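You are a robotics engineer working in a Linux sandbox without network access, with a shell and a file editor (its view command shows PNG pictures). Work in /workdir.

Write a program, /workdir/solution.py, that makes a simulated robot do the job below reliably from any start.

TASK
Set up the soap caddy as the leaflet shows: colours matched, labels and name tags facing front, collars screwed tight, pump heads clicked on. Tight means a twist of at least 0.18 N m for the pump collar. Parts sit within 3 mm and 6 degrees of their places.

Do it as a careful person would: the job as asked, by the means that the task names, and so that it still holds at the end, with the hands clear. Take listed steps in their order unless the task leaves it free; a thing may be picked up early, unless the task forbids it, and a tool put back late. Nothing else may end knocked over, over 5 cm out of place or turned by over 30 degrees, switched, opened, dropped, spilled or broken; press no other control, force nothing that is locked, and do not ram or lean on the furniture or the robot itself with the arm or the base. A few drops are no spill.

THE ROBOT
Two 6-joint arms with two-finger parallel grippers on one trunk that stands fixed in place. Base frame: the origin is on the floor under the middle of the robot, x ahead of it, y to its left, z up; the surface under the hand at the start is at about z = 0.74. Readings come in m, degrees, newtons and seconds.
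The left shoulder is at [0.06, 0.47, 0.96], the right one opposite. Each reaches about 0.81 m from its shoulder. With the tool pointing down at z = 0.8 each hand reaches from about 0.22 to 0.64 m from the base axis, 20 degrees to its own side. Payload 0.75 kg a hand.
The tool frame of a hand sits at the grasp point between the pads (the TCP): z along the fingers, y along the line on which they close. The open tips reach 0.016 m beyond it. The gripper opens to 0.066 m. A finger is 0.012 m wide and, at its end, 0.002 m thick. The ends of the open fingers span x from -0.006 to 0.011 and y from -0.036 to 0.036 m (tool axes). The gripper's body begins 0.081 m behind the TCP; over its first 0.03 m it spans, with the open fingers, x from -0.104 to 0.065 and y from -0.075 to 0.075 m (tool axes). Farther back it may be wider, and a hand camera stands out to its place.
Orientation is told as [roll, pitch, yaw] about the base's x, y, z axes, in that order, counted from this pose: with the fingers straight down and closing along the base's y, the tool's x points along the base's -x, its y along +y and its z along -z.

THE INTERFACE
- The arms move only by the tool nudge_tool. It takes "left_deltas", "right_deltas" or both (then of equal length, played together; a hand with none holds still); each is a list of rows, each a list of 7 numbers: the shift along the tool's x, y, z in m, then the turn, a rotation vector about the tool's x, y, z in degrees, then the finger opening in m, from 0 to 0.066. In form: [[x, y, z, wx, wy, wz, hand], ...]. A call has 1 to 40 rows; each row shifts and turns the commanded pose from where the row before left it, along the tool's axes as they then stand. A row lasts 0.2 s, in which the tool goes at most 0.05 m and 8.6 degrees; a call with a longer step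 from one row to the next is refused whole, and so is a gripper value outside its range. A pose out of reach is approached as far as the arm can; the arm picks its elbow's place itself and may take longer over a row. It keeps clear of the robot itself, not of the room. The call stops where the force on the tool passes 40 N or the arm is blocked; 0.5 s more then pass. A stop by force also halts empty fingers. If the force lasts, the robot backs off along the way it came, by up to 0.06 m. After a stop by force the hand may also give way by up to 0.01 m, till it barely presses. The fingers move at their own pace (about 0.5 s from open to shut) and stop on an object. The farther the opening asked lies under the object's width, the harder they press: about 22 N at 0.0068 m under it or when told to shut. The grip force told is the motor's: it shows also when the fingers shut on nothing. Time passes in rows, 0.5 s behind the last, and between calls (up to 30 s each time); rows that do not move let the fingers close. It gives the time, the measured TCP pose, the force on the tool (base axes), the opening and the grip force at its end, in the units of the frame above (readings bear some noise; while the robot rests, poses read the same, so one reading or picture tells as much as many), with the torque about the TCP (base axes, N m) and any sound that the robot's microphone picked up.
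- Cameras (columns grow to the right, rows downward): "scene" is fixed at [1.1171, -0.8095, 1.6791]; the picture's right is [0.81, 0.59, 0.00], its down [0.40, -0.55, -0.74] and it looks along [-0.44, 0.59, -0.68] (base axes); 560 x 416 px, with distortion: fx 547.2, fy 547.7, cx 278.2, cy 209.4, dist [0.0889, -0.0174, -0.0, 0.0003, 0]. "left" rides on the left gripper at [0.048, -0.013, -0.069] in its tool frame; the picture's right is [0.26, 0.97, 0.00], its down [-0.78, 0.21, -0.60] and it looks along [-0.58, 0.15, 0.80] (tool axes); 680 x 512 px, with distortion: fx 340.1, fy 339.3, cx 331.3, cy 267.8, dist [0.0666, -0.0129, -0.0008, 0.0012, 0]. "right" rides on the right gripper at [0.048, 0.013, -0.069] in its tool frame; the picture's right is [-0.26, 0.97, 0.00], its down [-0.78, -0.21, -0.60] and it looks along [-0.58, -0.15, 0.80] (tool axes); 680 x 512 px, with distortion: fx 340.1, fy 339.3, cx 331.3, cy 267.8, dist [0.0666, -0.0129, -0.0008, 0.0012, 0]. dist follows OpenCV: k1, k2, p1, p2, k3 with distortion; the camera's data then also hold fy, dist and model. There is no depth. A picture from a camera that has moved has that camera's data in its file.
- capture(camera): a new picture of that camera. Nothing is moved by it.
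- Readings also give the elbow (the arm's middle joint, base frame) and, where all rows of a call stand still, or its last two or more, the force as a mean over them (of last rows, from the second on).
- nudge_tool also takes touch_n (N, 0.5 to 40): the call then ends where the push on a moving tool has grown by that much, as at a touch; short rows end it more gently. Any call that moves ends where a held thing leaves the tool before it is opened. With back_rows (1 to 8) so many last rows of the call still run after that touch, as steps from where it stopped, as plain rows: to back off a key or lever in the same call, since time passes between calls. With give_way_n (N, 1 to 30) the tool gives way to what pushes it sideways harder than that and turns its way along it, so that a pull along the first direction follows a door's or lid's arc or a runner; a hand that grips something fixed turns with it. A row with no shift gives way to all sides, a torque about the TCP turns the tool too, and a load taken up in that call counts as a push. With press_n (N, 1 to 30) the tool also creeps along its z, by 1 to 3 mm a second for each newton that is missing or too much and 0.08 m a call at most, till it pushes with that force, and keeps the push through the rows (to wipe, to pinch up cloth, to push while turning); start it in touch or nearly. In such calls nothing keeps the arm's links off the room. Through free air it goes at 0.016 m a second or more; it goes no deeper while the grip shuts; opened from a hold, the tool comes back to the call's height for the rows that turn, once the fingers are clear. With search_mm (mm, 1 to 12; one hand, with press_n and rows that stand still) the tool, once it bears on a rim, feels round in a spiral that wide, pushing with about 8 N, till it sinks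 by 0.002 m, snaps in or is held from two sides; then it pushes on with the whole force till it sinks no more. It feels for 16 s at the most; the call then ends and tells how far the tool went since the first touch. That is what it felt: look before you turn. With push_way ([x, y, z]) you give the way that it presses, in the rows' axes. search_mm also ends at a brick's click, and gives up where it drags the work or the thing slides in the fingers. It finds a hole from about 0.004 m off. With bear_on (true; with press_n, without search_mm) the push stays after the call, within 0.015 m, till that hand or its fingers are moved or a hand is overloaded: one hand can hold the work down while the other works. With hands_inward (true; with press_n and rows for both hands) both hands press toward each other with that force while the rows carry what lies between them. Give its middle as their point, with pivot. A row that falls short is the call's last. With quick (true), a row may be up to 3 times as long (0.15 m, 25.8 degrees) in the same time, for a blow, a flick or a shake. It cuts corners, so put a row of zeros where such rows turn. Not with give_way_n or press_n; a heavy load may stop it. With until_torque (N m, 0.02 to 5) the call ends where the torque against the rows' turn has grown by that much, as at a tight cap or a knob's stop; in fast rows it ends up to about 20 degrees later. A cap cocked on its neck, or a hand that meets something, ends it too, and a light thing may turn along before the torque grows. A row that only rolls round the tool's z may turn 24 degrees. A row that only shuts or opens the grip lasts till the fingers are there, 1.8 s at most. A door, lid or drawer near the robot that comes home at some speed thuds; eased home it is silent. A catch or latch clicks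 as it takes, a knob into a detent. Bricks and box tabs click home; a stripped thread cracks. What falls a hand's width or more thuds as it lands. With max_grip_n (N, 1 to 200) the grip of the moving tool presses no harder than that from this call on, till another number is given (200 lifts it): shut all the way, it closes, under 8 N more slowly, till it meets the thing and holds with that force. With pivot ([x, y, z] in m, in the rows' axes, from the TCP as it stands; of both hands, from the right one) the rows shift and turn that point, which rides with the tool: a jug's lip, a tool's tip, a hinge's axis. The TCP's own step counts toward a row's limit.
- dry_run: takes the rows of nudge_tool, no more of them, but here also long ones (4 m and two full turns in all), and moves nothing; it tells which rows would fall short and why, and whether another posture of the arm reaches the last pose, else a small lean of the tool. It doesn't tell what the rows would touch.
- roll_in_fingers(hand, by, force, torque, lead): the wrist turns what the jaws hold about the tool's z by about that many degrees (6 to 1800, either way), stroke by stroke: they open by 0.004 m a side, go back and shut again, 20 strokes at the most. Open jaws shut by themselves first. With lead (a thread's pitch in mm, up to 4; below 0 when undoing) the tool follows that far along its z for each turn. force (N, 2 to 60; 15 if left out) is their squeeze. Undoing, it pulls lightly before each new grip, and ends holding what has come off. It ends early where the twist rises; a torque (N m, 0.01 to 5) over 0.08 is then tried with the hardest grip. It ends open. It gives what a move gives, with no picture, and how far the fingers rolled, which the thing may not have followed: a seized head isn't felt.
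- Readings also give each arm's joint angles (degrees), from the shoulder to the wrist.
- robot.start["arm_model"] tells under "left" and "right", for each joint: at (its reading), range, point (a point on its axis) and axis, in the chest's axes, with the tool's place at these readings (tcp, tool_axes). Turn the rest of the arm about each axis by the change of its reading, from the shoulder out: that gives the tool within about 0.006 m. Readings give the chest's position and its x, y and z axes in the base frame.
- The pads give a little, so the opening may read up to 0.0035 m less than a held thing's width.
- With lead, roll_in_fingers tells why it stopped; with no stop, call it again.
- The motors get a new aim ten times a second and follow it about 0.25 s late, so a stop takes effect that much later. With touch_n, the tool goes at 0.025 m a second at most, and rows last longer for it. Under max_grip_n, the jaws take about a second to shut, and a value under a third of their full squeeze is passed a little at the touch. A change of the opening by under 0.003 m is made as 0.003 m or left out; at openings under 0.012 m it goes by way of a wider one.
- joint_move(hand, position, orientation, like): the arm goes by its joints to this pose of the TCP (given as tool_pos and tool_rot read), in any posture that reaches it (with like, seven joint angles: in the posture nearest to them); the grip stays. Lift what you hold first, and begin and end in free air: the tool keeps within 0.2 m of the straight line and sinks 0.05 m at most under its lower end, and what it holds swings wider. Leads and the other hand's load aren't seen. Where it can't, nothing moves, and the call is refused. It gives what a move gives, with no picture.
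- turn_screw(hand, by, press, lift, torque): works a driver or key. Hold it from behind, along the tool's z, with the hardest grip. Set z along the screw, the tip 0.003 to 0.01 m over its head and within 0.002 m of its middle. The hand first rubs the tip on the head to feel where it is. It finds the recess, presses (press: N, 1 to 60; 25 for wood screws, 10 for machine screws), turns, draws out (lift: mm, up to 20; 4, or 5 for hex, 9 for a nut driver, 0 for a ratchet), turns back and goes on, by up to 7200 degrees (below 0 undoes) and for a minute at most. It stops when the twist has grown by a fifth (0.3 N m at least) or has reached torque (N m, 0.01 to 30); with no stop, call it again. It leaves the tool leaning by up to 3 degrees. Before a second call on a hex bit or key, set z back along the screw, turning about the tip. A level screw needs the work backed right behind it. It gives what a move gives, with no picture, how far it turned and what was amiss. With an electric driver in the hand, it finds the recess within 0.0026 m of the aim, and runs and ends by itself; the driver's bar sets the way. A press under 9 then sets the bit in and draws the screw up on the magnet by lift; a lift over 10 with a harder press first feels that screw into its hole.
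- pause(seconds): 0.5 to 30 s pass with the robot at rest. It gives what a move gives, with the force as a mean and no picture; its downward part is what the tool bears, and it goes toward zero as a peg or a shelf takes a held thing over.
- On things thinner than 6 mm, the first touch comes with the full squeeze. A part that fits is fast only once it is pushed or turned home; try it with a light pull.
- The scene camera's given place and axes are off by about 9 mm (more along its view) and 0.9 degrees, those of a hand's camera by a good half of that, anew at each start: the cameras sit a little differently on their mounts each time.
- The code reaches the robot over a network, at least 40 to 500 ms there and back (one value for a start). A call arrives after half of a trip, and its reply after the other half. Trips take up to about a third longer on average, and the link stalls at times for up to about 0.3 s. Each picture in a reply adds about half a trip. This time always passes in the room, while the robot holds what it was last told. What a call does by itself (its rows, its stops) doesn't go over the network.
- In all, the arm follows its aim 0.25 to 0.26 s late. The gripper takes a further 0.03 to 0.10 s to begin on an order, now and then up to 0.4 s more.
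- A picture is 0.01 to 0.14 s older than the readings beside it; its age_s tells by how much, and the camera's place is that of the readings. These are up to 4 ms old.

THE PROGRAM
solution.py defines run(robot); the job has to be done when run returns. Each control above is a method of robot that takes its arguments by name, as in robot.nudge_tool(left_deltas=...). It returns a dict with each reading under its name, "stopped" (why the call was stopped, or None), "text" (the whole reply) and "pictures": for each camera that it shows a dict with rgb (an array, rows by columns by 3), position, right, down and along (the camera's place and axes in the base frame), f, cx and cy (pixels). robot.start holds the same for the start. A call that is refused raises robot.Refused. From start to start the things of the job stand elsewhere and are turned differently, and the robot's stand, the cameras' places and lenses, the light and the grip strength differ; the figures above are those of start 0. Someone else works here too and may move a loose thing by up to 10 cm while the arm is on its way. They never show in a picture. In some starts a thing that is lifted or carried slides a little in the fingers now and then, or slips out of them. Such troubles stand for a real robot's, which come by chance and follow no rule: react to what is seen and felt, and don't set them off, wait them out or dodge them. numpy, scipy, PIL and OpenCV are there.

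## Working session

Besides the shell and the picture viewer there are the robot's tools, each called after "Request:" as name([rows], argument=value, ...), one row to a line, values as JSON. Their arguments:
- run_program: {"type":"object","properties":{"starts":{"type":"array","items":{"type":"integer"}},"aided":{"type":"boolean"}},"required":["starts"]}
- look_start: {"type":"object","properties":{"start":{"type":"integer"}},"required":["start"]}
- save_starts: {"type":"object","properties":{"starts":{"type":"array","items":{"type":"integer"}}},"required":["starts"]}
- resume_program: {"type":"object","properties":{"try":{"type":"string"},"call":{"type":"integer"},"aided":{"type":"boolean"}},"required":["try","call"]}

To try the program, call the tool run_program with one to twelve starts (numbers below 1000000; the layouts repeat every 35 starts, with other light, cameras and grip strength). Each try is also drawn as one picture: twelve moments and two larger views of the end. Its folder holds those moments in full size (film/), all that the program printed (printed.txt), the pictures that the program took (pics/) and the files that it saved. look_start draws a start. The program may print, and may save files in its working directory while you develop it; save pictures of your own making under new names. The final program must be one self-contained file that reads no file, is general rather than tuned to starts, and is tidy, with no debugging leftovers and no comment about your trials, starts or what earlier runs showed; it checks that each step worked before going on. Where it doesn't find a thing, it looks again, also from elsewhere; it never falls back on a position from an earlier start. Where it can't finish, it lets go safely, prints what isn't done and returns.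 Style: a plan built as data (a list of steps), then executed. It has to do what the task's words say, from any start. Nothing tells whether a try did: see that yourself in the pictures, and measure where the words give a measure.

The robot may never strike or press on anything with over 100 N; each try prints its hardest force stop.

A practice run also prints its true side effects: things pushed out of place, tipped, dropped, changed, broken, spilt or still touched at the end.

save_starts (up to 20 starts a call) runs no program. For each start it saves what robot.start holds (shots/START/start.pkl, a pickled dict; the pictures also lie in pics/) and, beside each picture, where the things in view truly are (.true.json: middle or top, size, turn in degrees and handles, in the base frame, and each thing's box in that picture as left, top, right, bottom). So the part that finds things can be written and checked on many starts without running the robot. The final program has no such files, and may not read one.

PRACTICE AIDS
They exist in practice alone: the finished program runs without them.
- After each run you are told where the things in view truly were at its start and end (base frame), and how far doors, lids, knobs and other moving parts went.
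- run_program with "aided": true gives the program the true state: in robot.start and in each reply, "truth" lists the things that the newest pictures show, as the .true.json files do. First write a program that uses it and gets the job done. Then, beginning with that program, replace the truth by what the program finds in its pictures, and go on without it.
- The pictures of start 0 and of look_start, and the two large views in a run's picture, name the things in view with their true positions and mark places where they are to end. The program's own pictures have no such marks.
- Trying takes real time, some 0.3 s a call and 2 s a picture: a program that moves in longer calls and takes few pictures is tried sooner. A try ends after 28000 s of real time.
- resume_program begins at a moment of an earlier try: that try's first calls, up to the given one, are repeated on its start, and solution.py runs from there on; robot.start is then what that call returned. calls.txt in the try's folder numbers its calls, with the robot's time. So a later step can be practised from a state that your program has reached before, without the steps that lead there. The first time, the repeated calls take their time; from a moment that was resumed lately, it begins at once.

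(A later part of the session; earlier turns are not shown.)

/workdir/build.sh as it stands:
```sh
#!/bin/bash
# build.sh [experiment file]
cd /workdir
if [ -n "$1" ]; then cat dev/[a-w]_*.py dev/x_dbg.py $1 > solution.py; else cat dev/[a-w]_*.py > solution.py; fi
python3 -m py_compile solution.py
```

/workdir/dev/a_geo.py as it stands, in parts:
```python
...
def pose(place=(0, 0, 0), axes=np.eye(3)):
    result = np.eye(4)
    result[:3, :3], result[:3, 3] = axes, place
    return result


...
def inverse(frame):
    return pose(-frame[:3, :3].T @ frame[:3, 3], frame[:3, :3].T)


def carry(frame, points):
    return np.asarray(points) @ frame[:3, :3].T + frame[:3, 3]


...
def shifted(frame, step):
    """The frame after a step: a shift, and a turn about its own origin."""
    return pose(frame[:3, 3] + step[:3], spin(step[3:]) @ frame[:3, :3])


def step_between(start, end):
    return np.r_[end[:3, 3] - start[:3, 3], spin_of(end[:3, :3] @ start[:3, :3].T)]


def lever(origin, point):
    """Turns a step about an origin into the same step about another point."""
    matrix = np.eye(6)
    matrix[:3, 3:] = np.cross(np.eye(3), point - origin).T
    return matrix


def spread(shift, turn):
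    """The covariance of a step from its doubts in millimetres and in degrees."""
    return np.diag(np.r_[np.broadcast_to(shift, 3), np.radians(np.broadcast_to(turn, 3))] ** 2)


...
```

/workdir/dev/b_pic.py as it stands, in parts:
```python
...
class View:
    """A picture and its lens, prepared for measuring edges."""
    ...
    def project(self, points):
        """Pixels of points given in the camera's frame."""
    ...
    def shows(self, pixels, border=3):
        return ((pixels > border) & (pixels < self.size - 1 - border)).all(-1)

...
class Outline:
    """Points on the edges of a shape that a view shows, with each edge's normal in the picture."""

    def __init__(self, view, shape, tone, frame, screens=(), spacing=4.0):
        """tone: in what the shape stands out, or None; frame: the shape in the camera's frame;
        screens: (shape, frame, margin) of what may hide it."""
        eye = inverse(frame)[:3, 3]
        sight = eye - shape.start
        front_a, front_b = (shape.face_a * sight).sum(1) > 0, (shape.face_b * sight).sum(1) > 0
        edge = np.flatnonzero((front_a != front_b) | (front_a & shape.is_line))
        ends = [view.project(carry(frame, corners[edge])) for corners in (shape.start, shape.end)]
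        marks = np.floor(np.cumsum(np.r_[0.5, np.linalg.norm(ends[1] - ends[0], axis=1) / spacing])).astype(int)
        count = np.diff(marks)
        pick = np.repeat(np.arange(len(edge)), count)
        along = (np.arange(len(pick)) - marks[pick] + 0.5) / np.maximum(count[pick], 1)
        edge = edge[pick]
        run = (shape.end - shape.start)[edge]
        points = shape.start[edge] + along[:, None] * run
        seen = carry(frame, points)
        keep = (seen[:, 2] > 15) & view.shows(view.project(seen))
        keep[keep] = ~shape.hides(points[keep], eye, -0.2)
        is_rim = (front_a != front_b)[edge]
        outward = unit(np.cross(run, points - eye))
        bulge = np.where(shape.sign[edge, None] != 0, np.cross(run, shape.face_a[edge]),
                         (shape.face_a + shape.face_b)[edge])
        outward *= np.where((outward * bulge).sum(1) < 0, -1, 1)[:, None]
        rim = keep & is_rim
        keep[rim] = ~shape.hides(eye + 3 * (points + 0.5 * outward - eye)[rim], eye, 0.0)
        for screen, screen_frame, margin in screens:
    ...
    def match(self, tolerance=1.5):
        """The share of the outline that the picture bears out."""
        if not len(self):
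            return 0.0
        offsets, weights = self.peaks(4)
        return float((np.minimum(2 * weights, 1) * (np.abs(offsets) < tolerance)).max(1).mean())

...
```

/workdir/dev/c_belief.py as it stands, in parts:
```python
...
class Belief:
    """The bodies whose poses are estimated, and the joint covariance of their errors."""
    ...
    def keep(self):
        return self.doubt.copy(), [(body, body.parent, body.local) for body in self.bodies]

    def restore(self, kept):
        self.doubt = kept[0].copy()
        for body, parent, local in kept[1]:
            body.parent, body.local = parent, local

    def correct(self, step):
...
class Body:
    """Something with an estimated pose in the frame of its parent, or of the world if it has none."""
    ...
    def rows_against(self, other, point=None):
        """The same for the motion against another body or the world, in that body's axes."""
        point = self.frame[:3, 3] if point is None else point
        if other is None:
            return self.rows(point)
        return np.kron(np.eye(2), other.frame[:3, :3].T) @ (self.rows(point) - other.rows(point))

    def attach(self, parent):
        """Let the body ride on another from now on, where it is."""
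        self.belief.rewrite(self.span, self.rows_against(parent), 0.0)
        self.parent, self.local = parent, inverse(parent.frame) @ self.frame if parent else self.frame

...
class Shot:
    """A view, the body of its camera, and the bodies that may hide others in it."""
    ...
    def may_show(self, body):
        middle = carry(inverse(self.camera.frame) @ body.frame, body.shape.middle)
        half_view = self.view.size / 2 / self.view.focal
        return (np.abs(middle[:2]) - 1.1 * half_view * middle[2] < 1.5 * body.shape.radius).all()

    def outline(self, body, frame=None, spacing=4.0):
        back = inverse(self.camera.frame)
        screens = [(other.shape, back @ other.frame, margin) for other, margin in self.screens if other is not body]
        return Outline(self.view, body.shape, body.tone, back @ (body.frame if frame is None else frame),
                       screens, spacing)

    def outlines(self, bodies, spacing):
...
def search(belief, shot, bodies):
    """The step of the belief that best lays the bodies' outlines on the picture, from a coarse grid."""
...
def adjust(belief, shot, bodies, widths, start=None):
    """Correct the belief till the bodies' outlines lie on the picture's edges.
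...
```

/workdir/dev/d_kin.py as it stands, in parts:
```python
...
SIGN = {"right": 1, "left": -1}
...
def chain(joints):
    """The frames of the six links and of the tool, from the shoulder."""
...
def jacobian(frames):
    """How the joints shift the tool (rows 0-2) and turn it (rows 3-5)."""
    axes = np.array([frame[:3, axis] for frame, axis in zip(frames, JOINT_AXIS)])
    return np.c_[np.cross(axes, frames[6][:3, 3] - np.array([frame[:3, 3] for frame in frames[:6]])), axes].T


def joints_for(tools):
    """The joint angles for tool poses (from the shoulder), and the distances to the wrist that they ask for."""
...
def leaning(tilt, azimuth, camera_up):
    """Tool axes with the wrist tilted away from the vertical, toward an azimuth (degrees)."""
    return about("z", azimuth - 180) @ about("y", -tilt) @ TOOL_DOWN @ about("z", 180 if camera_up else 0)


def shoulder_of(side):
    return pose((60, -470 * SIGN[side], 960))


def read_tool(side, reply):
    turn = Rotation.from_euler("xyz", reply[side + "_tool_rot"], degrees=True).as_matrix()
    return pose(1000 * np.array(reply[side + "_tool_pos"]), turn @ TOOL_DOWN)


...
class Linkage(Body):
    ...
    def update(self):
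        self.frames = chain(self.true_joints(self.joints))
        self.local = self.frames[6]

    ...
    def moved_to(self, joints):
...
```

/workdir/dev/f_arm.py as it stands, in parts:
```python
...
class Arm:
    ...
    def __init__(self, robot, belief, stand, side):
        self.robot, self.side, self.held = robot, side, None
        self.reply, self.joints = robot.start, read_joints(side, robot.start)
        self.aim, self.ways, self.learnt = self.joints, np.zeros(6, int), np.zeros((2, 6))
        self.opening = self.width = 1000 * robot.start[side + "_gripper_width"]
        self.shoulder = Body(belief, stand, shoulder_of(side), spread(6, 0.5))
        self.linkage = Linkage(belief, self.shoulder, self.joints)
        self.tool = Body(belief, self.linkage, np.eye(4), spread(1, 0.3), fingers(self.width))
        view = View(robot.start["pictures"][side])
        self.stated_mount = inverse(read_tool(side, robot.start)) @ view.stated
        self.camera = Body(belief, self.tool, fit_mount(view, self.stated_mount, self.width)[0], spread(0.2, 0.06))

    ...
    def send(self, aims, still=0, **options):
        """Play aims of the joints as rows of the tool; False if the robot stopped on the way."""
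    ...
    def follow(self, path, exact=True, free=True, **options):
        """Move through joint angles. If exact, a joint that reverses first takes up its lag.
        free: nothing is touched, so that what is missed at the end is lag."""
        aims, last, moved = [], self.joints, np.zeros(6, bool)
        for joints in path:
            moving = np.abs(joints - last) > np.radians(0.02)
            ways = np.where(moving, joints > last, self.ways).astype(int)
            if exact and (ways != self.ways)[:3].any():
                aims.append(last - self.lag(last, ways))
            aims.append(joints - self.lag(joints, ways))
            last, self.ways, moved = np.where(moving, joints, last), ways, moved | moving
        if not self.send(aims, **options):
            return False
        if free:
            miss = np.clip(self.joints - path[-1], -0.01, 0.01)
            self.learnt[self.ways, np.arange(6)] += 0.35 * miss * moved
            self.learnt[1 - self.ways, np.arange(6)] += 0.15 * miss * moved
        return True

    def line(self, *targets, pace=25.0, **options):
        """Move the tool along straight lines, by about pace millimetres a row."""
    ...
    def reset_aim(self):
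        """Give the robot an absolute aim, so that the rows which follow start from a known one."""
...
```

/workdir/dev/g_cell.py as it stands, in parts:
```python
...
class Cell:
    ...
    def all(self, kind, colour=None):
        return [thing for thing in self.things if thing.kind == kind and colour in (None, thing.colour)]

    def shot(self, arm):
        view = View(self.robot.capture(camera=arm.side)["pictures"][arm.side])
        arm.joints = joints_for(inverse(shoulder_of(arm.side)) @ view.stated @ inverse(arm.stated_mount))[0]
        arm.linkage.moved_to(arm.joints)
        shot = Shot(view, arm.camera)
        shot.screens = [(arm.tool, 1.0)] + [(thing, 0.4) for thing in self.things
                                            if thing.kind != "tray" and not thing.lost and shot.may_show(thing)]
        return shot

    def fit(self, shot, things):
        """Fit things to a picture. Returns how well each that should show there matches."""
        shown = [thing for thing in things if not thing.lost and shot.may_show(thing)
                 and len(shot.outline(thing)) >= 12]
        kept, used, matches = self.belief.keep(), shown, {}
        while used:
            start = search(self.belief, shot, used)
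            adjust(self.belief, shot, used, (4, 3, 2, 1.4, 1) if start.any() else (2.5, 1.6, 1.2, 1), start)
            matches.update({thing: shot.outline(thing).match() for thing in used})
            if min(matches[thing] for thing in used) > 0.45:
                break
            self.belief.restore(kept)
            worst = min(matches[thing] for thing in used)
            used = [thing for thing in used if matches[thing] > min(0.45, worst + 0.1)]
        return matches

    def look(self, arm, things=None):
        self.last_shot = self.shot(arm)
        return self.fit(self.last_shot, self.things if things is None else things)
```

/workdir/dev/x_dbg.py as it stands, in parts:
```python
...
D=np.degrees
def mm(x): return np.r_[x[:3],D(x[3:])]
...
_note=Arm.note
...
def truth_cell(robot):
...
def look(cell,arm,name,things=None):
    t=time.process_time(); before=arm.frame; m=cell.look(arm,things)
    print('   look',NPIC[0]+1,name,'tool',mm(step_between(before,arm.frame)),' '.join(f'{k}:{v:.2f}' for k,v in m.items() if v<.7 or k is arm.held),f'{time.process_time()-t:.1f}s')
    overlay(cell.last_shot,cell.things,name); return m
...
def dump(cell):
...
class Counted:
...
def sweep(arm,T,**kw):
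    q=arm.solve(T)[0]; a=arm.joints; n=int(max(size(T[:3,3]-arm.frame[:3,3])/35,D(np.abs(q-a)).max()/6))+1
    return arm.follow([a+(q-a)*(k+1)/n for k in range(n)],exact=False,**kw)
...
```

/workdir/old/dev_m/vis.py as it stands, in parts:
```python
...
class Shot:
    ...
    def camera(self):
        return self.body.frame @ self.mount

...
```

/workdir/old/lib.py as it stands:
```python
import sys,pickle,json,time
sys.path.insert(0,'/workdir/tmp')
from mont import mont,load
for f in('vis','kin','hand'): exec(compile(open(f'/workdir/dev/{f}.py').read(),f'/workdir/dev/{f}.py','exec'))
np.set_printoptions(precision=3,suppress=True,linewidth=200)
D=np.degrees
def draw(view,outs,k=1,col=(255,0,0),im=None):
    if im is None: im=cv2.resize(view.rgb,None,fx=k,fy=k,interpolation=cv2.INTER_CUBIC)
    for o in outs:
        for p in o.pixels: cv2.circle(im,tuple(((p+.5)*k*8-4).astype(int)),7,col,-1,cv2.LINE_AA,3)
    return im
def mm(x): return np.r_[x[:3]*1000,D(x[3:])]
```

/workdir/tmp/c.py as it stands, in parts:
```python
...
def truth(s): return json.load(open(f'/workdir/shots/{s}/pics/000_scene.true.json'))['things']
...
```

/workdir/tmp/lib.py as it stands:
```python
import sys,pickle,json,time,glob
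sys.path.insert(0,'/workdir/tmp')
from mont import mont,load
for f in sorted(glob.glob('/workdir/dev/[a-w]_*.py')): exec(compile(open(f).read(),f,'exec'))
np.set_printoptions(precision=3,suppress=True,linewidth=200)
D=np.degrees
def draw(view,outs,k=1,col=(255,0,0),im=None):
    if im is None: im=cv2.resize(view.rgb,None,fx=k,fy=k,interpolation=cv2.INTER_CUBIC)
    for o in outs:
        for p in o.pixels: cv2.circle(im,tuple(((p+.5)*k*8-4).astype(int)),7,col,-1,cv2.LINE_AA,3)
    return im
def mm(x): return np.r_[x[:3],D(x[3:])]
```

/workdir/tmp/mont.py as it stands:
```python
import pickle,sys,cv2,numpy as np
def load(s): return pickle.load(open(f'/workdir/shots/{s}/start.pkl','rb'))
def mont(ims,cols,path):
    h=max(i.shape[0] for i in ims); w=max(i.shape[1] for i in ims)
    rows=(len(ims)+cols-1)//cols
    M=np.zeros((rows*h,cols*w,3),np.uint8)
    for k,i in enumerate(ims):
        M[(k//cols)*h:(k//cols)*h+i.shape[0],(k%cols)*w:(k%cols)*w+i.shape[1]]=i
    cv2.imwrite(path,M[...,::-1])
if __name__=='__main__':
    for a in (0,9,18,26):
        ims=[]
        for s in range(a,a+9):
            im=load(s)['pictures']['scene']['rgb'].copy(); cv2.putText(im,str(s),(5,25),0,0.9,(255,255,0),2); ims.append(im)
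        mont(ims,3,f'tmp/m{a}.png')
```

View /workdir/tmp/a.png

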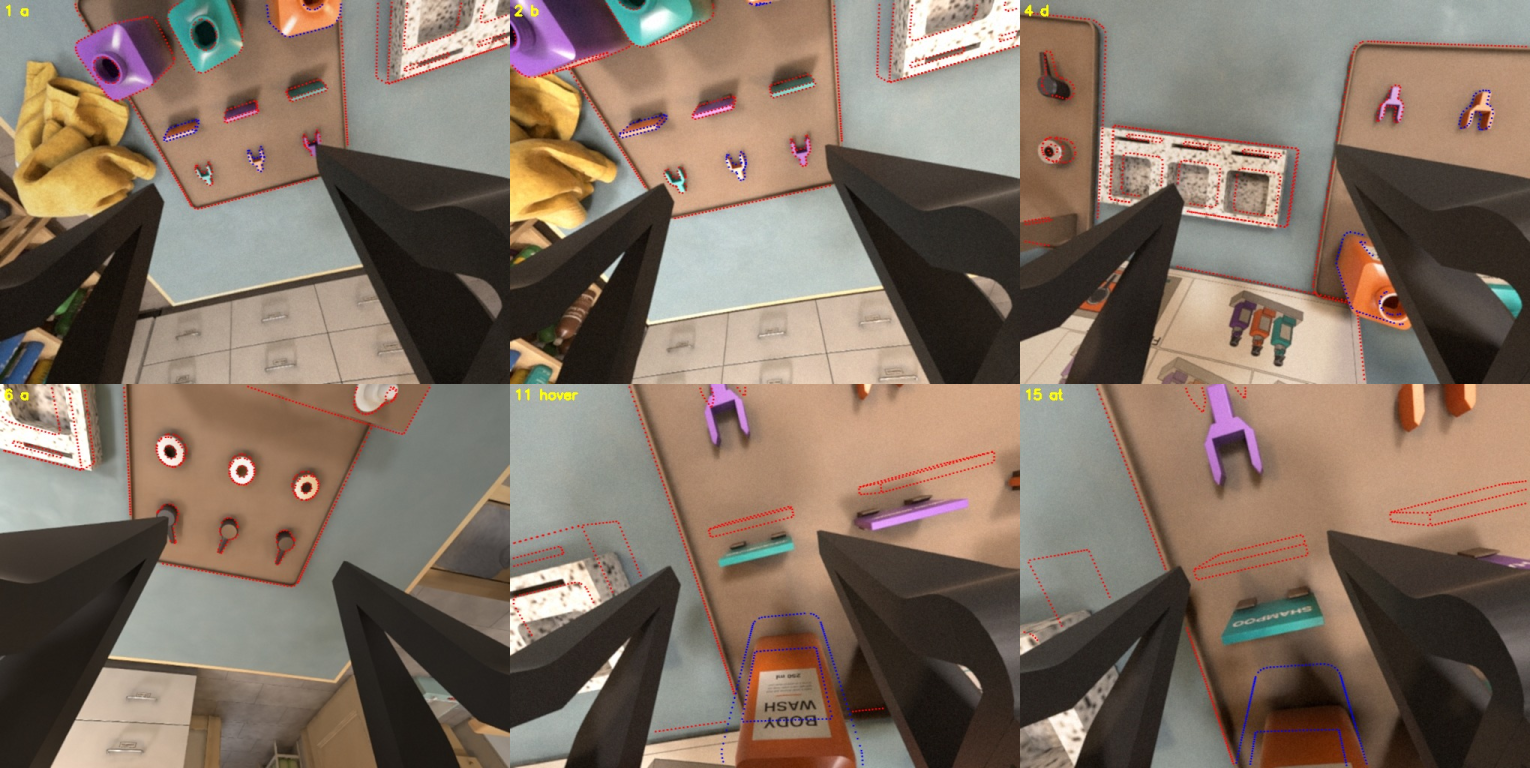

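```bash
cd /workdir && python3 - <<'E'
s=open('dev/c_belief.py').read()
s=s.replace("[(body, body.parent, body.local) for body in self.bodies]","[dict(vars(body)) for body in self.bodies]")
s=s.replace("""        for body, parent, local in kept[1]:
            body.parent, body.local = parent, local
""","""        for body, state in zip(self.bodies, kept[1]):
            vars(body).update(state)
""")
open('dev/c_belief.py','w').write(s)
s=open('dev/g_cell.py').read()
a=s.index("    def fit(self"); b=s.index("    def look(self")
s=s[:a]+'''    def fit(self, shot, things):
        """Fit things to a picture, first those whose places are well known, then the others one by one.
        Returns how well each that should show there matches."""
        shown = [thing for thing in things if not thing.lost and shot.may_show(thing)
                 and len(shot.outline(thing)) >= 12]
        vague = [thing for thing in shown if thing.doubt_against(thing.parent) > 3]
        matches = self.fit_together(shot, [thing for thing in shown if thing not in vague], 0.45)
        for thing in vague:
            if len(shot.outline(thing)) > 0.55 * len(shot.outline(thing, whole=True)):
                matches.update(self.fit_together(shot, [thing], 0.65))
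        return matches

    def fit_together(self, shot, things, least):
        kept, matches = self.belief.keep(), {}
        while things:
            start = search(self.belief, shot, things)
            adjust(self.belief, shot, things, (4, 3, 2, 1.4, 1) if start.any() else (2.5, 1.6, 1.2, 1), start)
            matches.update({thing: shot.outline(thing).match() for thing in things})
            worst = min(matches[thing] for thing in things)
            if worst > least:
                break
            self.belief.restore(kept)
            things = [thing for thing in things if matches[thing] > min(least, worst + 0.15)]
        return matches

'''+s[b:]
open('dev/g_cell.py','w').write(s)
s=open('dev/c_belief.py').read()
s=s.replace('''    def attach(self, parent):''','''    def doubt_against(self, other):
        """How far, as a standard deviation, the body's outskirts may be off."""
        rows = self.rows_against(other, carry(self.frame, self.shape.middle))
        rows[3:] *= 0.6 * self.shape.radius
        return np.sqrt(np.abs(np.linalg.eigvalsh(rows @ self.belief.doubt @ rows.T)[-1]))

    def attach(self, parent):''')
s=s.replace('''    def outline(self, body, frame=None, spacing=4.0):
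        back = inverse(self.camera.frame)
        screens = [(other.shape, back @ other.frame, margin) for other, margin in self.screens if other is not body]
        return Outline(self.view, body.shape, body.tone, back @ (body.frame if frame is None else frame),
                       screens, spacing)
''','''    def outline(self, body, frame=None, spacing=4.0, whole=False):
        """The body's outline; if whole, also where it is hidden or beyond the picture's border."""
        back = inverse(self.camera.frame)
        screens = [(other.shape, back @ other.frame, margin) for other, margin in self.screens if other is not body]
        return Outline(self.view, body.shape, body.tone, back @ (body.frame if frame is None else frame),
                       [] if whole else screens, spacing, -1e4 if whole else 3)
''')
open('dev/c_belief.py','w').write(s)
s=open('dev/b_pic.py').read()
s=s.replace("screens=(), spacing=4.0):","screens=(), spacing=4.0, border=3):").replace("view.shows(view.project(seen))\n","view.shows(view.project(seen), border)\n")
open('dev/b_pic.py','w').write(s)
E
cd tmp && cat > t3.py <<'E'
from lib import *
exec(open('/workdir/dev/x_dbg.py').read())
import os; os.makedirs('/workdir/runs/999_off',exist_ok=True); os.chdir('/workdir/runs/999_off')
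import c as C
class Fake:
    def __init__(s,n): s.start=load(n); s.start['truth']=C.truth(n)
    def capture(s,camera): return s.rep
r=Fake(7); cell=truth_cell(r)
F,_=pickle.load(open('/workdir/tmp/fit7.pkl','rb'))
for n,side,cap,rep in pickle.load(open('/workdir/runs/007_start7/log.pkl','rb')):
    if n not in F: continue
    a=cell.arms[side]; _note(a,rep); r.rep=cap; q=a.joints
    if side=='left': cell.all('bottle','orange')[0].lost=True
    look(cell,a,n); T=F[n][0].copy(); T[:3,3]*=1000
    if n[1]=='c': print('         vs bundle',mm(step_between(inverse(cell.K)@T,a.frame)),D(a.joints-q).round(2))
print(mm(step_between(np.eye(4),cell.all('caddy')[0].frame)))
E
python3 t3.py | cut -c1-170
```

```text
   look 1 ru0 tool [-1.384   4.1813 -0.0345  1.194  -2.4272 -2.3492] orange tag:0.62 orange clip:0.51 0.4s
   look 2 ru1 tool [ 0.3116 -1.8592 -0.4311  0.3065  0.0695 -0.033 ] orange clip:0.57 0.2s
   look 3 ru2 tool [-0.7195  0.6481 -0.4259 -0.1959 -0.2422 -0.061 ] tray:0.66 pump:0.22 collar:0.59 orange clip:0.53 collar:0.59 1.0s
   look 4 ru3 tool [-0.8686  0.5823 -0.0326 -0.0658 -0.1638  0.0395] tray:0.60 purple bottle:0.69 pump:0.00 collar:0.57 pump:0.51 0.8s
   look 5 rt0 tool [-1.3292 -0.1209 -0.6807  0.0491 -0.2218  0.3626] orange clip:0.54 0.3s
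   look 6 rt1 tool [-1.8137  0.6786 -0.6057  0.1839 -0.327   0.0185] purple bottle:0.63 orange clip:0.56 0.3s
   look 7 rt2 tool [-2.0455  0.0209 -0.1862  0.0809 -0.322  -0.1211] purple bottle:0.45 teal bottle:0.61 teal tag:0.68 0.3s
   look 8 rt3 tool [-1.4908  0.2126  0.1974 -0.0558 -0.3666 -0.0133] purple bottle:0.39 teal bottle:0.58 0.5s
   look 9 rt4 tool [-0.8277  0.1963  0.4879 -0.0397 -0.1831  0.0359] purple bottle:0.15 teal bottle:0.44 0.7s
   look 10 rt5 tool [-0.9401  0.247   1.3607  0.1486 -0.1442 -0.0866] purple bottle:0.15 teal bottle:0.49 0.4s
   look 11 rt6 tool [-1.5404 -0.128   0.226   0.0051 -0.3583 -0.136 ] tray:0.57 purple clip:0.56 0.2s
   look 12 rt7 tool [-1.1163  0.1239 -0.4037 -0.0491 -0.2788 -0.076 ] tray:0.59 orange clip:0.62 teal tag:0.54 0.3s
   look 13 rt8 tool [-1.7535  0.6985  0.0388  0.0316 -0.0453 -0.071 ] purple bottle:0.69 0.3s
   look 14 rt9 tool [-1.8596 -0.0506 -0.1864  0.0489  0.0295 -0.1728]  0.2s
   look 15 rt10 tool [-0.5754  0.3752 -0.6414 -0.0817 -0.209  -0.1328] orange tag:0.56 0.3s
   look 16 rt11 tool [-1.227   0.5813 -0.6325  0.1178  0.0886 -0.1835]  0.2s
   look 17 rc0 tool [-0.3684  0.2365 -1.3113 -0.088  -0.1052 -0.2282] orange clip:0.67 collar:0.64 0.3s
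         vs bundle [-0.6155  0.882  -0.0511 -0.1153 -0.1264 -0.0134] [ 0.15 -0.07  0.09 -0.47 -0.01  0.67]
   look 18 rc1 tool [-1.2521  0.8569 -1.3787  0.0508 -0.1363  0.1567]  0.2s
         vs bundle [-0.3618  0.6984 -0.2625 -0.1282 -0.1234 -0.0099] [ 0.12 -0.11  0.41 -0.52 -0.34  0.54]
   look 19 rc2 tool [-1.1369  0.8428 -1.2232  0.1543 -0.052   0.1732]  0.1s
         vs bundle [-0.3514  0.4683 -0.0094  0.0149 -0.2767  0.0104] [ 0.13 -0.02  0.28 -0.72 -0.18  0.74]
   look 20 rc3 tool [-1.1308  0.347  -0.5732  0.0984 -0.0355 -0.0094]  0.1s
         vs bundle [-0.3606  0.5081  0.0285  0.0074 -0.2988  0.0134] [ 0.13 -0.08  0.3  -0.48 -0.09  0.7 ]
   look 21 rc4 tool [-1.3193  0.3505 -0.5499  0.0534 -0.0426  0.0027]  0.1s
         vs bundle [-0.3574  0.4951 -0.1094  0.0559 -0.3022 -0.0235] [ 0.13 -0.06  0.33 -0.67 -0.13  0.73]
   look 22 rc5 tool [-1.3396  0.0198 -0.8071  0.0103 -0.0098 -0.0447]  0.1s
         vs bundle [-0.3135  0.618  -0.1331 -0.0518 -0.2285 -0.039 ] [ 0.12 -0.02  0.26 -0.51 -0.05  0.67]
   look 23 rc6 tool [-1.3253  0.0233 -0.7503 -0.0314 -0.0411  0.0291]  0.1s
         vs bundle [-0.3413  0.5522 -0.017   0.016  -0.2957 -0.012 ] [ 0.13 -0.09  0.33 -0.52 -0.05  0.64]
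   look 24 rc7 tool [-1.9304 -0.3929 -1.3254  0.0192  0.104  -0.0989] pump:0.00 0.5s
         vs bundle [-0.44    1.1081  0.0285 -0.2214 -0.1849 -0.0218] [ 0.11 -0.16  0.41 -0.38 -0.16  0.62]
   look 25 rc8 tool [-1.0847 -0.0964 -1.4457  0.0969 -0.0204 -0.0725] pump:0.32 0.5s
         vs bundle [-0.4668  1.2373 -0.2356 -0.2161 -0.1806 -0.0732] [ 0.13  0.06  0.18 -0.61 -0.17  0.67]
   look 26 rc9 tool [-2.2188  0.554  -0.3057  0.1147  0.0533 -0.1101]  0.2s
         vs bundle [-0.5715  0.2714 -0.3125  0.1095 -0.1904 -0.0403] [ 0.18 -0.25  0.48  0.02 -0.18  0.38]
   look 27 rs0 tool [-0.6521  0.3481 -0.2493 -0.0428  0.0658 -0.0775]  0.3s
   look 28 rs1 tool [-0.8366  0.6485 -0.2071 -0.0017  0.0957 -0.2796]  0.2s
   look 29 rs2 tool [-0.5367  0.9283 -0.3246  0.1125  0.2835 -0.0157]  0.2s
   look 30 lu0 tool [ 3.2797  0.5667 -2.3656  2.326  -1.1788 -1.0687] pump:0.00 1.2s
   look 31 lu1 tool [ 0.4117  0.9141  0.5417 -0.2217 -0.2461  0.0382]  0.2s
   look 32 lu2 tool [ 0.0897  0.598  -0.0419 -0.324  -0.0196  0.1094] teal bottle:0.50 0.5s
   look 33 lu3 tool [ 0.0627 -0.4853  0.0149  0.0394 -0.0241 -0.0709] teal bottle:0.61 pump:0.68 pump:0.42 0.8s
   look 34 lt0 tool [-1.2422  0.683  -0.254   0.0547 -0.356  -0.0626] pump:0.66 pump:0.59 0.4s
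   look 35 lt1 tool [ 0.2111 -0.0663  0.1512 -0.1355 -0.4471 -0.0787] leaflet:0.43 pump:0.59 pump:0.28 0.8s
   look 36 lt2 tool [ 0.0743 -0.606   0.1663 -0.1179 -0.1144 -0.0093] leaflet:0.46 pump:0.56 collar:0.60 0.3s
   look 37 lt3 tool [ 0.2164 -0.6084 -0.1522 -0.1219 -0.1586  0.0378]  0.2s
   look 38 lt4 tool [ 0.1548 -0.6453  0.4059 -0.1408 -0.0696  0.076 ] pump:0.55 0.2s
   look 39 lt5 tool [-0.4581 -0.3873  0.2568 -0.0879 -0.173   0.019 ] pump:0.44 pump:0.67 0.4s
   look 40 lt6 tool [-0.3711 -0.2463 -0.2999  0.0386 -0.133  -0.0777] leaflet:0.58 pump:0.13 pump:0.53 0.5s
   look 41 lt7 tool [-0.4104 -0.6411  0.002  -0.0855 -0.0956  0.0452] leaflet:0.62 pump:0.36 pump:0.50 0.5s
   look 42 lt8 tool [-0.5714 -0.1875  0.3431  0.1157 -0.0068  0.1245] pump:0.48 pump:0.61 0.4s
   look 43 lt9 tool [-0.5864 -0.05   -0.3501  0.0526 -0.0791  0.0943] pump:0.51 pump:0.54 0.3s
   look 44 lt10 tool [ 0.2892 -0.1481 -0.4421  0.0881 -0.4082 -0.1011]  0.3s
   look 45 lt11 tool [ 0.1001 -1.2033  0.2377 -0.0366 -0.0355  0.0416]  0.3s
   look 46 lc0 tool [ 1.0767 -0.2675  0.7925 -0.1336 -0.0964  0.0765] rack:0.59 0.3s
         vs bundle [-0.4166 -0.0477  0.1041  0.0238 -0.1229 -0.0036] [ 0.02  0.14 -0.32  0.16  0.09 -0.06]
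   look 47 lc1 tool [ 0.1588 -1.2878  0.1813 -0.143  -0.2151 -0.0861]  0.2s
         vs bundle [-0.4103  0.0784 -0.0512 -0.0059 -0.201  -0.0145] [-0.05  0.13 -0.05  0.31 -0.29 -0.2 ]
   look 48 lc2 tool [ 0.4193 -0.7385 -0.661  -0.0957  0.0202 -0.0522]  0.1s
         vs bundle [-0.2301 -0.2408  0.2254  0.1888 -0.2885 -0.0393] [-0.02  0.2  -0.28  0.03  0.04 -0.02]
   look 49 lc3 tool [ 0.4723 -0.6097  0.1628 -0.0971 -0.0329  0.0232]  0.1s
         vs bundle [-0.1987 -0.1639  0.2174  0.1374 -0.2563 -0.0376] [-0.    0.08 -0.18  0.01  0.08 -0.03]
   look 50 lc4 tool [ 0.0915 -0.2776 -0.119   0.0351 -0.0326 -0.0019]  0.1s
         vs bundle [-0.1869 -0.1096  0.1772  0.1094 -0.3118 -0.0346] [-0.02  0.05 -0.03  0.14  0.04 -0.1 ]
   look 51 lc5 tool [ 0.4763 -0.3768  0.3325 -0.0163 -0.0384  0.0625]  0.1s
         vs bundle [-0.1922 -0.1896  0.114   0.1576 -0.2482 -0.0214] [-0.01  0.1  -0.23 -0.02  0.1   0.  ]
   look 52 lc6 tool [ 0.4643 -0.4274  0.1939 -0.0652 -0.0724 -0.0002]  0.1s
         vs bundle [-0.1689 -0.1501  0.1739  0.1493 -0.2959 -0.0295] [-0.01  0.05 -0.13  0.04  0.03 -0.05]
   look 53 lc7 tool [-0.2046 -0.1399 -0.179   0.0897  0.0393  0.0296] purple clip:0.60 0.2s
         vs bundle [-0.1874 -0.0046  0.142   0.0302 -0.0888 -0.0246] [-0.02  0.07 -0.15 -0.09  0.19  0.07]
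   look 54 lc8 tool [ 0.7325 -0.6966  1.3141 -0.1779 -0.1878  0.064 ] teal bottle:0.18 0.4s
         vs bundle [-0.2147 -0.5416  0.3545  0.1983 -0.1126 -0.0196] [-0.01  0.17 -0.45  0.08  0.12  0.01]
   look 55 lc9 tool [-0.231  -0.7829  0.286   0.0466 -0.0053  0.0282]  0.2s
         vs bundle [ 0.1721  0.109   0.0154  0.001   0.0727 -0.045 ] [-0.06  0.04 -0.38 -0.14  0.38  0.03]
   look 56 ls0 tool [ 0.0974 -0.4792  0.1694 -0.1853 -0.0788  0.0581] teal clip:0.65 orange clip:0.61 0.4s
   look 57 ls1 tool [-0.1297 -1.0586  0.2156 -0.1169 -0.0335  0.1347] teal clip:0.67 orange clip:0.55 0.2s
   look 58 ls2 tool [ 0.544  -0.9097  0.3261 -0.0522  0.0632 -0.035 ]  0.2s
[29.5212 12.2031  0.2361  0.0422 -0.2255  0.3437]
```

```bash
cd /workdir/tmp && cat > t4.py <<'E'
from lib import *
for side in('right','left'):
    M0=pose((48,13*SIGN[side],-69))
    R=[]
    for n,s,cap,rep in pickle.load(open('/workdir/runs/007_start7/log.pkl','rb')):
        if s!=side or n[0]=='g': continue
        m=inverse(read_tool(side,rep))@View(cap['pictures'][side]).stated
        if not R: ref=m
        R.append(mm(step_between(ref,m)))
    R=np.array(R); print(side,ref[:3,3],R.mean(0),R.std(0))
    S=[]
    for s in range(0,35,2):
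        d=load(s); m=inverse(read_tool(side,d))@View(d['pictures'][side]).stated; S.append(mm(step_between(ref,m)))
    S=np.array(S); print(S.mean(0),S.std(0))
    d=load(7); m=inverse(read_tool(side,d))@View(d['pictures'][side]).stated; print(mm(step_between(ref,m)), d[side+'_tool_pos'],d[side+'_tool_rot'],{k:v for k,v in d['pictures'][side].items() if k!='rgb'})
E
python3 t4.py; cat /workdir/runs/007_start7/pics/000_right.json | tr -d '\n '
```

```text
right [ 48.221  12.721 -68.689] [-0.704 -0.025 -1.049 -0.079 -0.014 -0.008] [0.623 0.349 0.431 0.061 0.083 0.093]
[-0.334 -0.171 -1.001 -0.109 -0.045  0.051] [0.524 0.596 0.189 0.068 0.042 0.062]
[ 0.386  0.134 -0.944 -0.071 -0.107 -0.051] [0.3639, -0.2048, 1.0142] [-0.6, 0.6, 0.1] {'position': array([ 0.316, -0.191,  1.084]), 'right': array([ 0.253,  0.968, -0.013]), 'down': array([ 0.782, -0.197,  0.592]), 'along': array([ 0.57 , -0.16 , -0.806]), 'f': 340.1, 'cx': 331.3, 'cy': 267.8, 'fy': 339.3, 'dist': array([ 0.067, -0.013, -0.001,  0.001,  0.   ]), 'model': 'radial', 'age_s': 0.118}
left [ 47.795 -12.536 -70.53 ] [ 0.094 -0.053 -0.059 -0.01   0.078  0.013] [0.562 0.293 0.364 0.059 0.103 0.056]
[-0.091 -0.174 -0.207  0.01   0.041  0.04 ] [0.246 0.242 0.308 0.049 0.05  0.064]
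[ 0.197 -0.368 -0.034 -0.012  0.009  0.032] [0.3349, 0.1102, 1.0265] [0.7, 0.6, -0.2] {'position': array([0.288, 0.097, 1.097]), 'right': array([-0.252,  0.968,  0.015]), 'down': array([0.782, 0.195, 0.592]), 'along': array([ 0.57 ,  0.161, -0.806]), 'f': 340.1, 'cx': 331.3, 'cy': 267.8, 'fy': 339.3, 'dist': array([ 0.067, -0.013, -0.001,  0.001,  0.   ]), 'model': 'radial', 'age_s': 0.106}
{"position":[0.316,-0.1913,1.0842],"right":[0.2528,0.9675,-0.0127],"down":[0.7818,-0.1965,0.5918],"along":[0.57,-0.1596,-0.806],"f":340.1,"cx":331.3,"cy":267.8,"fy":339.3,"dist":[0.0666,-0.0129,-0.0008,0.0012,0],"model":"radial","age_s":0.118}
```

```bash
cd /workdir/tmp && cat > t4.py <<'E'
from lib import *
F,_=pickle.load(open('fit7.pkl','rb'))
L=pickle.load(open('/workdir/runs/007_start7/log.pkl','rb'))
for side in('right','left'):
    sg=SIGN[side]; rows=[]
    for n,s,cap,rep in L:
        if s!=side or n not in F: continue
        q=np.radians(np.array(rep[side+'_joint angles'])[[0,1,3,4,5,6]]*[sg,1,1,sg,1,sg])
        T=F[n][0].copy(); T[:3,3]*=1000
        rows.append((n,shoulder_of(side)@chain(q)[6],read_tool(side,rep),View(cap['pictures'][side]).stated,T,rep['time'],cap['text'][:0]))
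    M=inverse(rows[0][1])@rows[0][3]; M=shifted(M,np.mean([step_between(M,inverse(r[1])@r[3]) for r in rows],0)); print(M.round(4))
    rows=[(r[0],r[1],r[2],r[3]@inverse(M),r[4]) for r in rows]
    for a,b,nm in((1,2,'fk-read'),(1,3,'fk-cam'),(2,3,'read-cam')):
        E=np.array([mm(step_between(r[a],r[b])) for r in rows]); print(side,nm,E.mean(0),E.std(0))
    for a,nm in((1,'fk'),(2,'read'),(3,'cam')):
        A=[];e=[]
        for r in rows:
            q=joints_for(inverse(shoulder_of(side))@r[a])[0]; fr=chain(q); J=jacobian(fr); R=np.kron(np.eye(2),fr[6][:3,:3])
            A.append(np.c_[J,J*np.sin(q),J*np.cos(q),lever(np.zeros(3),fr[6][:3,3]),R]); e.append(step_between(r[a],r[4]))
        w=np.r_[[1/.3]*3,[1/np.radians(.15)]*3]; sd=np.r_[[.04]*6,[.005]*12,[6]*3,[.01]*3,[1]*3,[.005]*3]
        x=np.linalg.lstsq(np.vstack([a_*w[:,None] for a_ in A]+[np.diag(1/sd)]),np.r_[np.concatenate([e_*w for e_ in e]),np.zeros(30)],rcond=None)[0]
        print('   ',nm,np.array([mm(e_-a_@x) for a_,e_ in zip(A,e)]).std(0))
print(L[5][2]['text'])
E
python3 t4.py
```

```text
[[ -0.256  -0.776  -0.577  47.22 ]
 [  0.967  -0.205  -0.153  12.889]
 [  0.     -0.597   0.802 -69.993]
 [  0.      0.      0.      1.   ]]
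right fk-read [-0.344 -0.159  0.167  0.019  0.026 -0.03 ] [0.182 0.335 0.347 0.05  0.053 0.058]
right fk-cam [-0.489 -0.052 -0.042 -0.004 -0.027 -0.006] [0.532 0.492 0.538 0.09  0.092 0.108]
right read-cam [-0.145  0.107 -0.209 -0.023 -0.054  0.024] [0.485 0.385 0.499 0.066 0.079 0.098]
    fk [0.461 0.399 0.523 0.114 0.281 0.104]
    read [0.393 0.401 0.364 0.089 0.287 0.107]
    cam [0.325 0.338 0.297 0.087 0.279 0.092]
[[  0.257  -0.775  -0.577  47.846]
 [  0.966   0.206   0.154 -12.713]
 [ -0.     -0.597   0.802 -70.914]
 [  0.      0.      0.      1.   ]]
left fk-read [-0.275  0.132  0.336 -0.032  0.016  0.035] [0.281 0.282 0.416 0.057 0.05  0.046]
left fk-cam [-0.026 -0.162  0.182 -0.016 -0.038  0.008] [0.658 0.373 0.688 0.073 0.095 0.074]
left read-cam [ 0.249 -0.295 -0.154  0.017 -0.054 -0.028] [0.554 0.381 0.447 0.067 0.095 0.061]
    fk [0.311 0.343 0.488 0.159 0.159 0.077]
    read [0.29  0.315 0.321 0.162 0.153 0.058]
    cam [0.183 0.269 0.28  0.147 0.141 0.053]
taken
```

```bash
cd /workdir && cat > exp/e6.py <<'E'
def run(robot):
    robot=Counted(robot); cell=truth_cell(robot); a=cell.arms['right']; g=-1
    a.reset_aim()
    sweep(a,pose((0,g*280,290),leaning(0,180,0))); look(cell,a,'a')
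    sweep(a,pose((80,g*270,230),leaning(20,180,1))); look(cell,a,'c')
    sweep(a,pose((40,g*110,200),leaning(25,180-g*20,1))); look(cell,a,'d')
    a.line(pose((50,-70,75),leaning(25,200,1))); look(cell,a,'d')
    a.line(pose((55,-65,65),leaning(25,200,1))); look(cell,a,'d')
    caddy=cell.all('caddy')[0]; out=[]; q0=a.joints.copy(); c0=a.aim.copy()
    dq=np.radians([.03,.05,-.06,.05,.05,.05])
    for k in range(48):
        still=0 if k<24 else 3
        a.send([c0+dq*(k+1)],still=still); r1=read_tool('right',a.reply); j1=a.joints
        v=View(robot.capture(camera='right')['pictures']['right'])
        r2=read_tool('right',robot.pause(seconds=.5))
        b=Belief(); cam=Body(b,None,a.camera.frame,spread(3,1)); cd=Body(b,None,caddy.frame,spread(0,0),caddy.shape,caddy.tone)
        tl=Body(b,cam,inverse(a.camera.local),spread(0,0),a.tool.shape)
        adjust(b,Shot(v,cam,[(tl,1.)]),[cd],(4,3,2,1.4,1,.8))
        out.append((shoulder_of('right')@chain(a.aim)[6],r1,v.stated@inverse(a.stated_mount),r2,cell.K@tl.frame))
    pickle.dump(out,open('st.pkl','wb'))
E
./build.sh exp/e6.py
cat > tmp/t5.py <<'E'
from lib import *
O=pickle.load(open(glob.glob('/workdir/runs/009*/st.pkl')[0],'rb'))
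for nm,sl in(('still0',slice(8,24)),('still3',slice(24,48))):
    E={}
    for i,n in((1,'read'),(2,'cam'),(3,'pause'),(4,'vision')):
        e=np.array([mm(step_between(o[0],o[i])) for o in O[sl]]); A=np.c_[np.ones(len(e)),np.arange(len(e))]; E[n]=e-A@np.linalg.lstsq(A,e,rcond=None)[0]
        print(nm,n,e.mean(0),E[n].std(0))
    for a,b in(('read','vision'),('cam','vision'),('pause','vision'),('read','cam'),('read','pause'),('cam','pause')): print('   ',a,b,(E[a]-E[b]).std(0))
for o in O[20:32]: print(*[mm(step_between(o[0],o[i]))[:3].round(2) for i in(1,2,3,4)])
E
```

```text
(no output)
```

Request:
run_program(starts=[7], aided=true)

```text
start 7: the program ran to its end; ended at 160 s after 155 calls; force stops 0; side effects: none; picture: runs/009_start7/film.png
truly, at the start (base frame, m): square pump bottle middle [0.429, -0.317, 0.803], turned 98.0 degrees; name tag middle [0.524, -0.232, 0.762], turned 90.0 degrees; dip tube pump middle [0.41, 0.191, 0.819], turned 90.0 degrees; lock clip middle [0.605, -0.403, 0.75], turned 90.0 degrees; square pump bottle middle [0.429, -0.232, 0.803], turned 84.0 degrees; name tag middle [0.523, -0.402, 0.762], turned 90.0 degrees; dip tube pump middle [0.41, 0.263, 0.819], turned 90.0 degrees; lock clip middle [0.606, -0.318, 0.75], turned 90.0 degrees; square pump bottle middle [0.428, -0.402, 0.803], turned 94.0 degrees; name tag middle [0.524, -0.317, 0.762], turned 90.0 degrees; dip tube pump middle [0.411, 0.335, 0.819], turned 90.0 degrees; lock clip middle [0.606, -0.233, 0.75], turned 90.0 degrees; pump collar middle [0.507, 0.178, 0.752], turned 90.0 degrees; press-on pump head middle [0.6, 0.181, 0.754], turned 105.0 degrees; pump collar middle [0.507, 0.263, 0.752], turned 90.0 degrees;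 press-on pump head middle [0.601, 0.26, 0.754], turned 80.0 degrees
truly, at the end (base frame, m): square pump bottle middle [0.429, -0.317, 0.803], turned 98.0 degrees; name tag middle [0.524, -0.232, 0.762], turned 90.0 degrees; dip tube pump middle [0.41, 0.191, 0.819], turned 90.0 degrees; lock clip middle [0.605, -0.403, 0.75], turned 90.0 degrees; square pump bottle middle [0.429, -0.232, 0.803], turned 84.0 degrees; name tag middle [0.523, -0.402, 0.762], turned 90.0 degrees; dip tube pump middle [0.41, 0.263, 0.819], turned 90.0 degrees; lock clip middle [0.606, -0.318, 0.75], turned 90.0 degrees; square pump bottle middle [0.428, -0.402, 0.803], turned 94.0 degrees; name tag middle [0.524, -0.317, 0.762], turned 90.0 degrees; dip tube pump middle [0.411, 0.335, 0.819], turned 90.0 degrees; lock clip middle [0.606, -0.233, 0.75], turned 90.0 degrees; pump collar middle [0.507, 0.178, 0.752], turned 90.0 degrees; press-on pump head middle [0.6, 0.181, 0.754], turned 105.0 degrees; pump collar middle [0.507, 0.263, 0.752], turned 90.0 degrees; press-on pump head middle [0.601, 0.26, 0.754], turned 80.0 degrees
   look 1 a tool [-0.9   3.55  1.65  1.17 -2.44 -2.32] orange tag:0.66 orange clip:0.62 0.3s
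   look 2 c tool [-0.01 -0.99 -1.46  0.2   0.18  0.11] orange clip:0.44 0.3s
   look 3 d tool [-2.81 -0.18 -1.04  0.1  -0.24  0.13]  0.4s
   look 4 d tool [-1.78  0.86  0.31  0.44 -0.1   0.07]  0.1s
   look 5 d tool [-0.73  0.62 -0.17  0.11 -0.03 -0.08]  0.1s
```

```bash
cd /workdir/tmp && python3 t5.py
```

```text
still0 read [-2.001 -3.633 -8.692 -0.742  0.807  0.106] [0.255 0.245 0.246 0.073 0.139 0.114]
still0 cam [-3.332 -3.662 -9.11  -0.734  0.702  0.043] [0.193 0.286 0.235 0.056 0.136 0.121]
still0 pause [-2.033 -3.552 -8.855 -0.744  0.827  0.109] [0.221 0.221 0.226 0.079 0.148 0.111]
still0 vision [-6.256  1.785 -6.96   2.479  0.177 -1.353] [0.188 0.264 0.204 0.066 0.128 0.118]
    read vision [0.128 0.07  0.155 0.027 0.033 0.017]
    cam vision [0.076 0.087 0.067 0.02  0.02  0.011]
    pause vision [0.087 0.081 0.123 0.018 0.031 0.017]
    read cam [0.161 0.118 0.193 0.035 0.03  0.022]
    read pause [0.103 0.081 0.228 0.026 0.036 0.009]
    cam pause [0.109 0.108 0.14  0.032 0.022 0.02 ]
still3 read [-2.124 -3.093 -9.019 -0.715  0.71   0.053] [0.263 0.237 0.218 0.064 0.064 0.111]
still3 cam [-3.488 -3.036 -9.33  -0.691  0.591  0.003] [0.262 0.315 0.171 0.051 0.056 0.121]
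still3 pause [-2.132 -2.997 -9.098 -0.715  0.71   0.053] [0.252 0.23  0.209 0.066 0.066 0.12 ]
still3 vision [-6.604  2.37  -7.007  2.392 -0.362 -1.463] [0.289 0.257 0.19  0.05  0.052 0.119]
    read vision [0.095 0.078 0.098 0.029 0.033 0.029]
    cam vision [0.102 0.141 0.129 0.015 0.02  0.011]
    pause vision [0.1   0.119 0.11  0.036 0.036 0.031]
    read cam [0.138 0.128 0.196 0.029 0.028 0.033]
    read pause [0.076 0.079 0.084 0.036 0.029 0.027]
    cam pause [0.117 0.16  0.198 0.03  0.029 0.034]
[-1.67 -4.   -8.75] [-3.08 -3.96 -9.34] [-1.67 -4.   -8.95] [-6.01  1.39 -7.06]
[-1.52 -4.32 -8.8 ] [-3.01 -4.21 -9.27] [-1.52 -4.12 -8.7 ] [-5.94  1.14 -7.05]
[-1.17 -4.34 -8.45] [-2.96 -4.48 -9.69] [-1.37 -4.34 -9.45] [-5.7   0.97 -7.37]
[-1.12 -4.57 -9.19] [-2.61 -4.48 -9.54] [-1.12 -4.37 -9.29] [-5.43  0.91 -7.37]
[-1.88 -3.29 -8.84] [-3.25 -3.3  -9.29] [-1.88 -3.19 -8.84] [-6.22  2.07 -6.88]
[-2.03 -3.11 -8.89] [-3.33 -3.   -9.22] [-2.13 -3.01 -9.09] [-6.36  2.42 -6.79]
[-2.38 -2.83 -8.84] [-3.85 -2.59 -9.15] [-2.48 -2.83 -9.04] [-6.82  2.76 -6.89]
[-2.33 -3.05 -8.99] [-3.73 -2.86 -9.19] [-2.33 -2.85 -8.99] [-6.74  2.47 -7.01]
[-2.48 -3.17 -8.93] [-3.97 -3.36 -9.68] [-2.58 -2.97 -9.03] [-7.05  2.24 -7.14]
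[-2.33 -3.19 -8.78] [-3.68 -3.33 -9.51] [-2.23 -3.09 -8.78] [-6.86  2.18 -6.96]
[-1.98 -3.31 -8.63] [-3.43 -3.43 -9.36] [-2.08 -3.21 -8.93] [-6.52  2.08 -6.81]
[-1.82 -3.43 -8.78] [-3.29 -3.43 -9.  ] [-1.92 -3.43 -8.98] [-6.26  1.94 -6.72]
```

```bash
cd /workdir && python3 - <<'E'
s=open('dev/g_cell.py').read()
s=s.replace('''        arm.joints = joints_for(inverse(shoulder_of(arm.side)) @ view.stated @ inverse(arm.stated_mount))[0]
        arm.linkage.moved_to(arm.joints)
''','')
open('dev/g_cell.py','w').write(s)
s=open('dev/f_arm.py').read()
s=s.replace("self.stated_mount = inverse","stated = inverse").replace("self.stated_mount","stated")
s=s.replace("if not self.send(aims, **options):","if not self.send(aims, still=int(exact), **options):")
open('dev/f_arm.py','w').write(s)
s=open('dev/x_dbg.py').read()
s=s.replace("if v<.7 or","if v<.5 or")
open('dev/x_dbg.py','w').write(s)
E
./build.sh exp/e5.py
```

```text
(no output)
```

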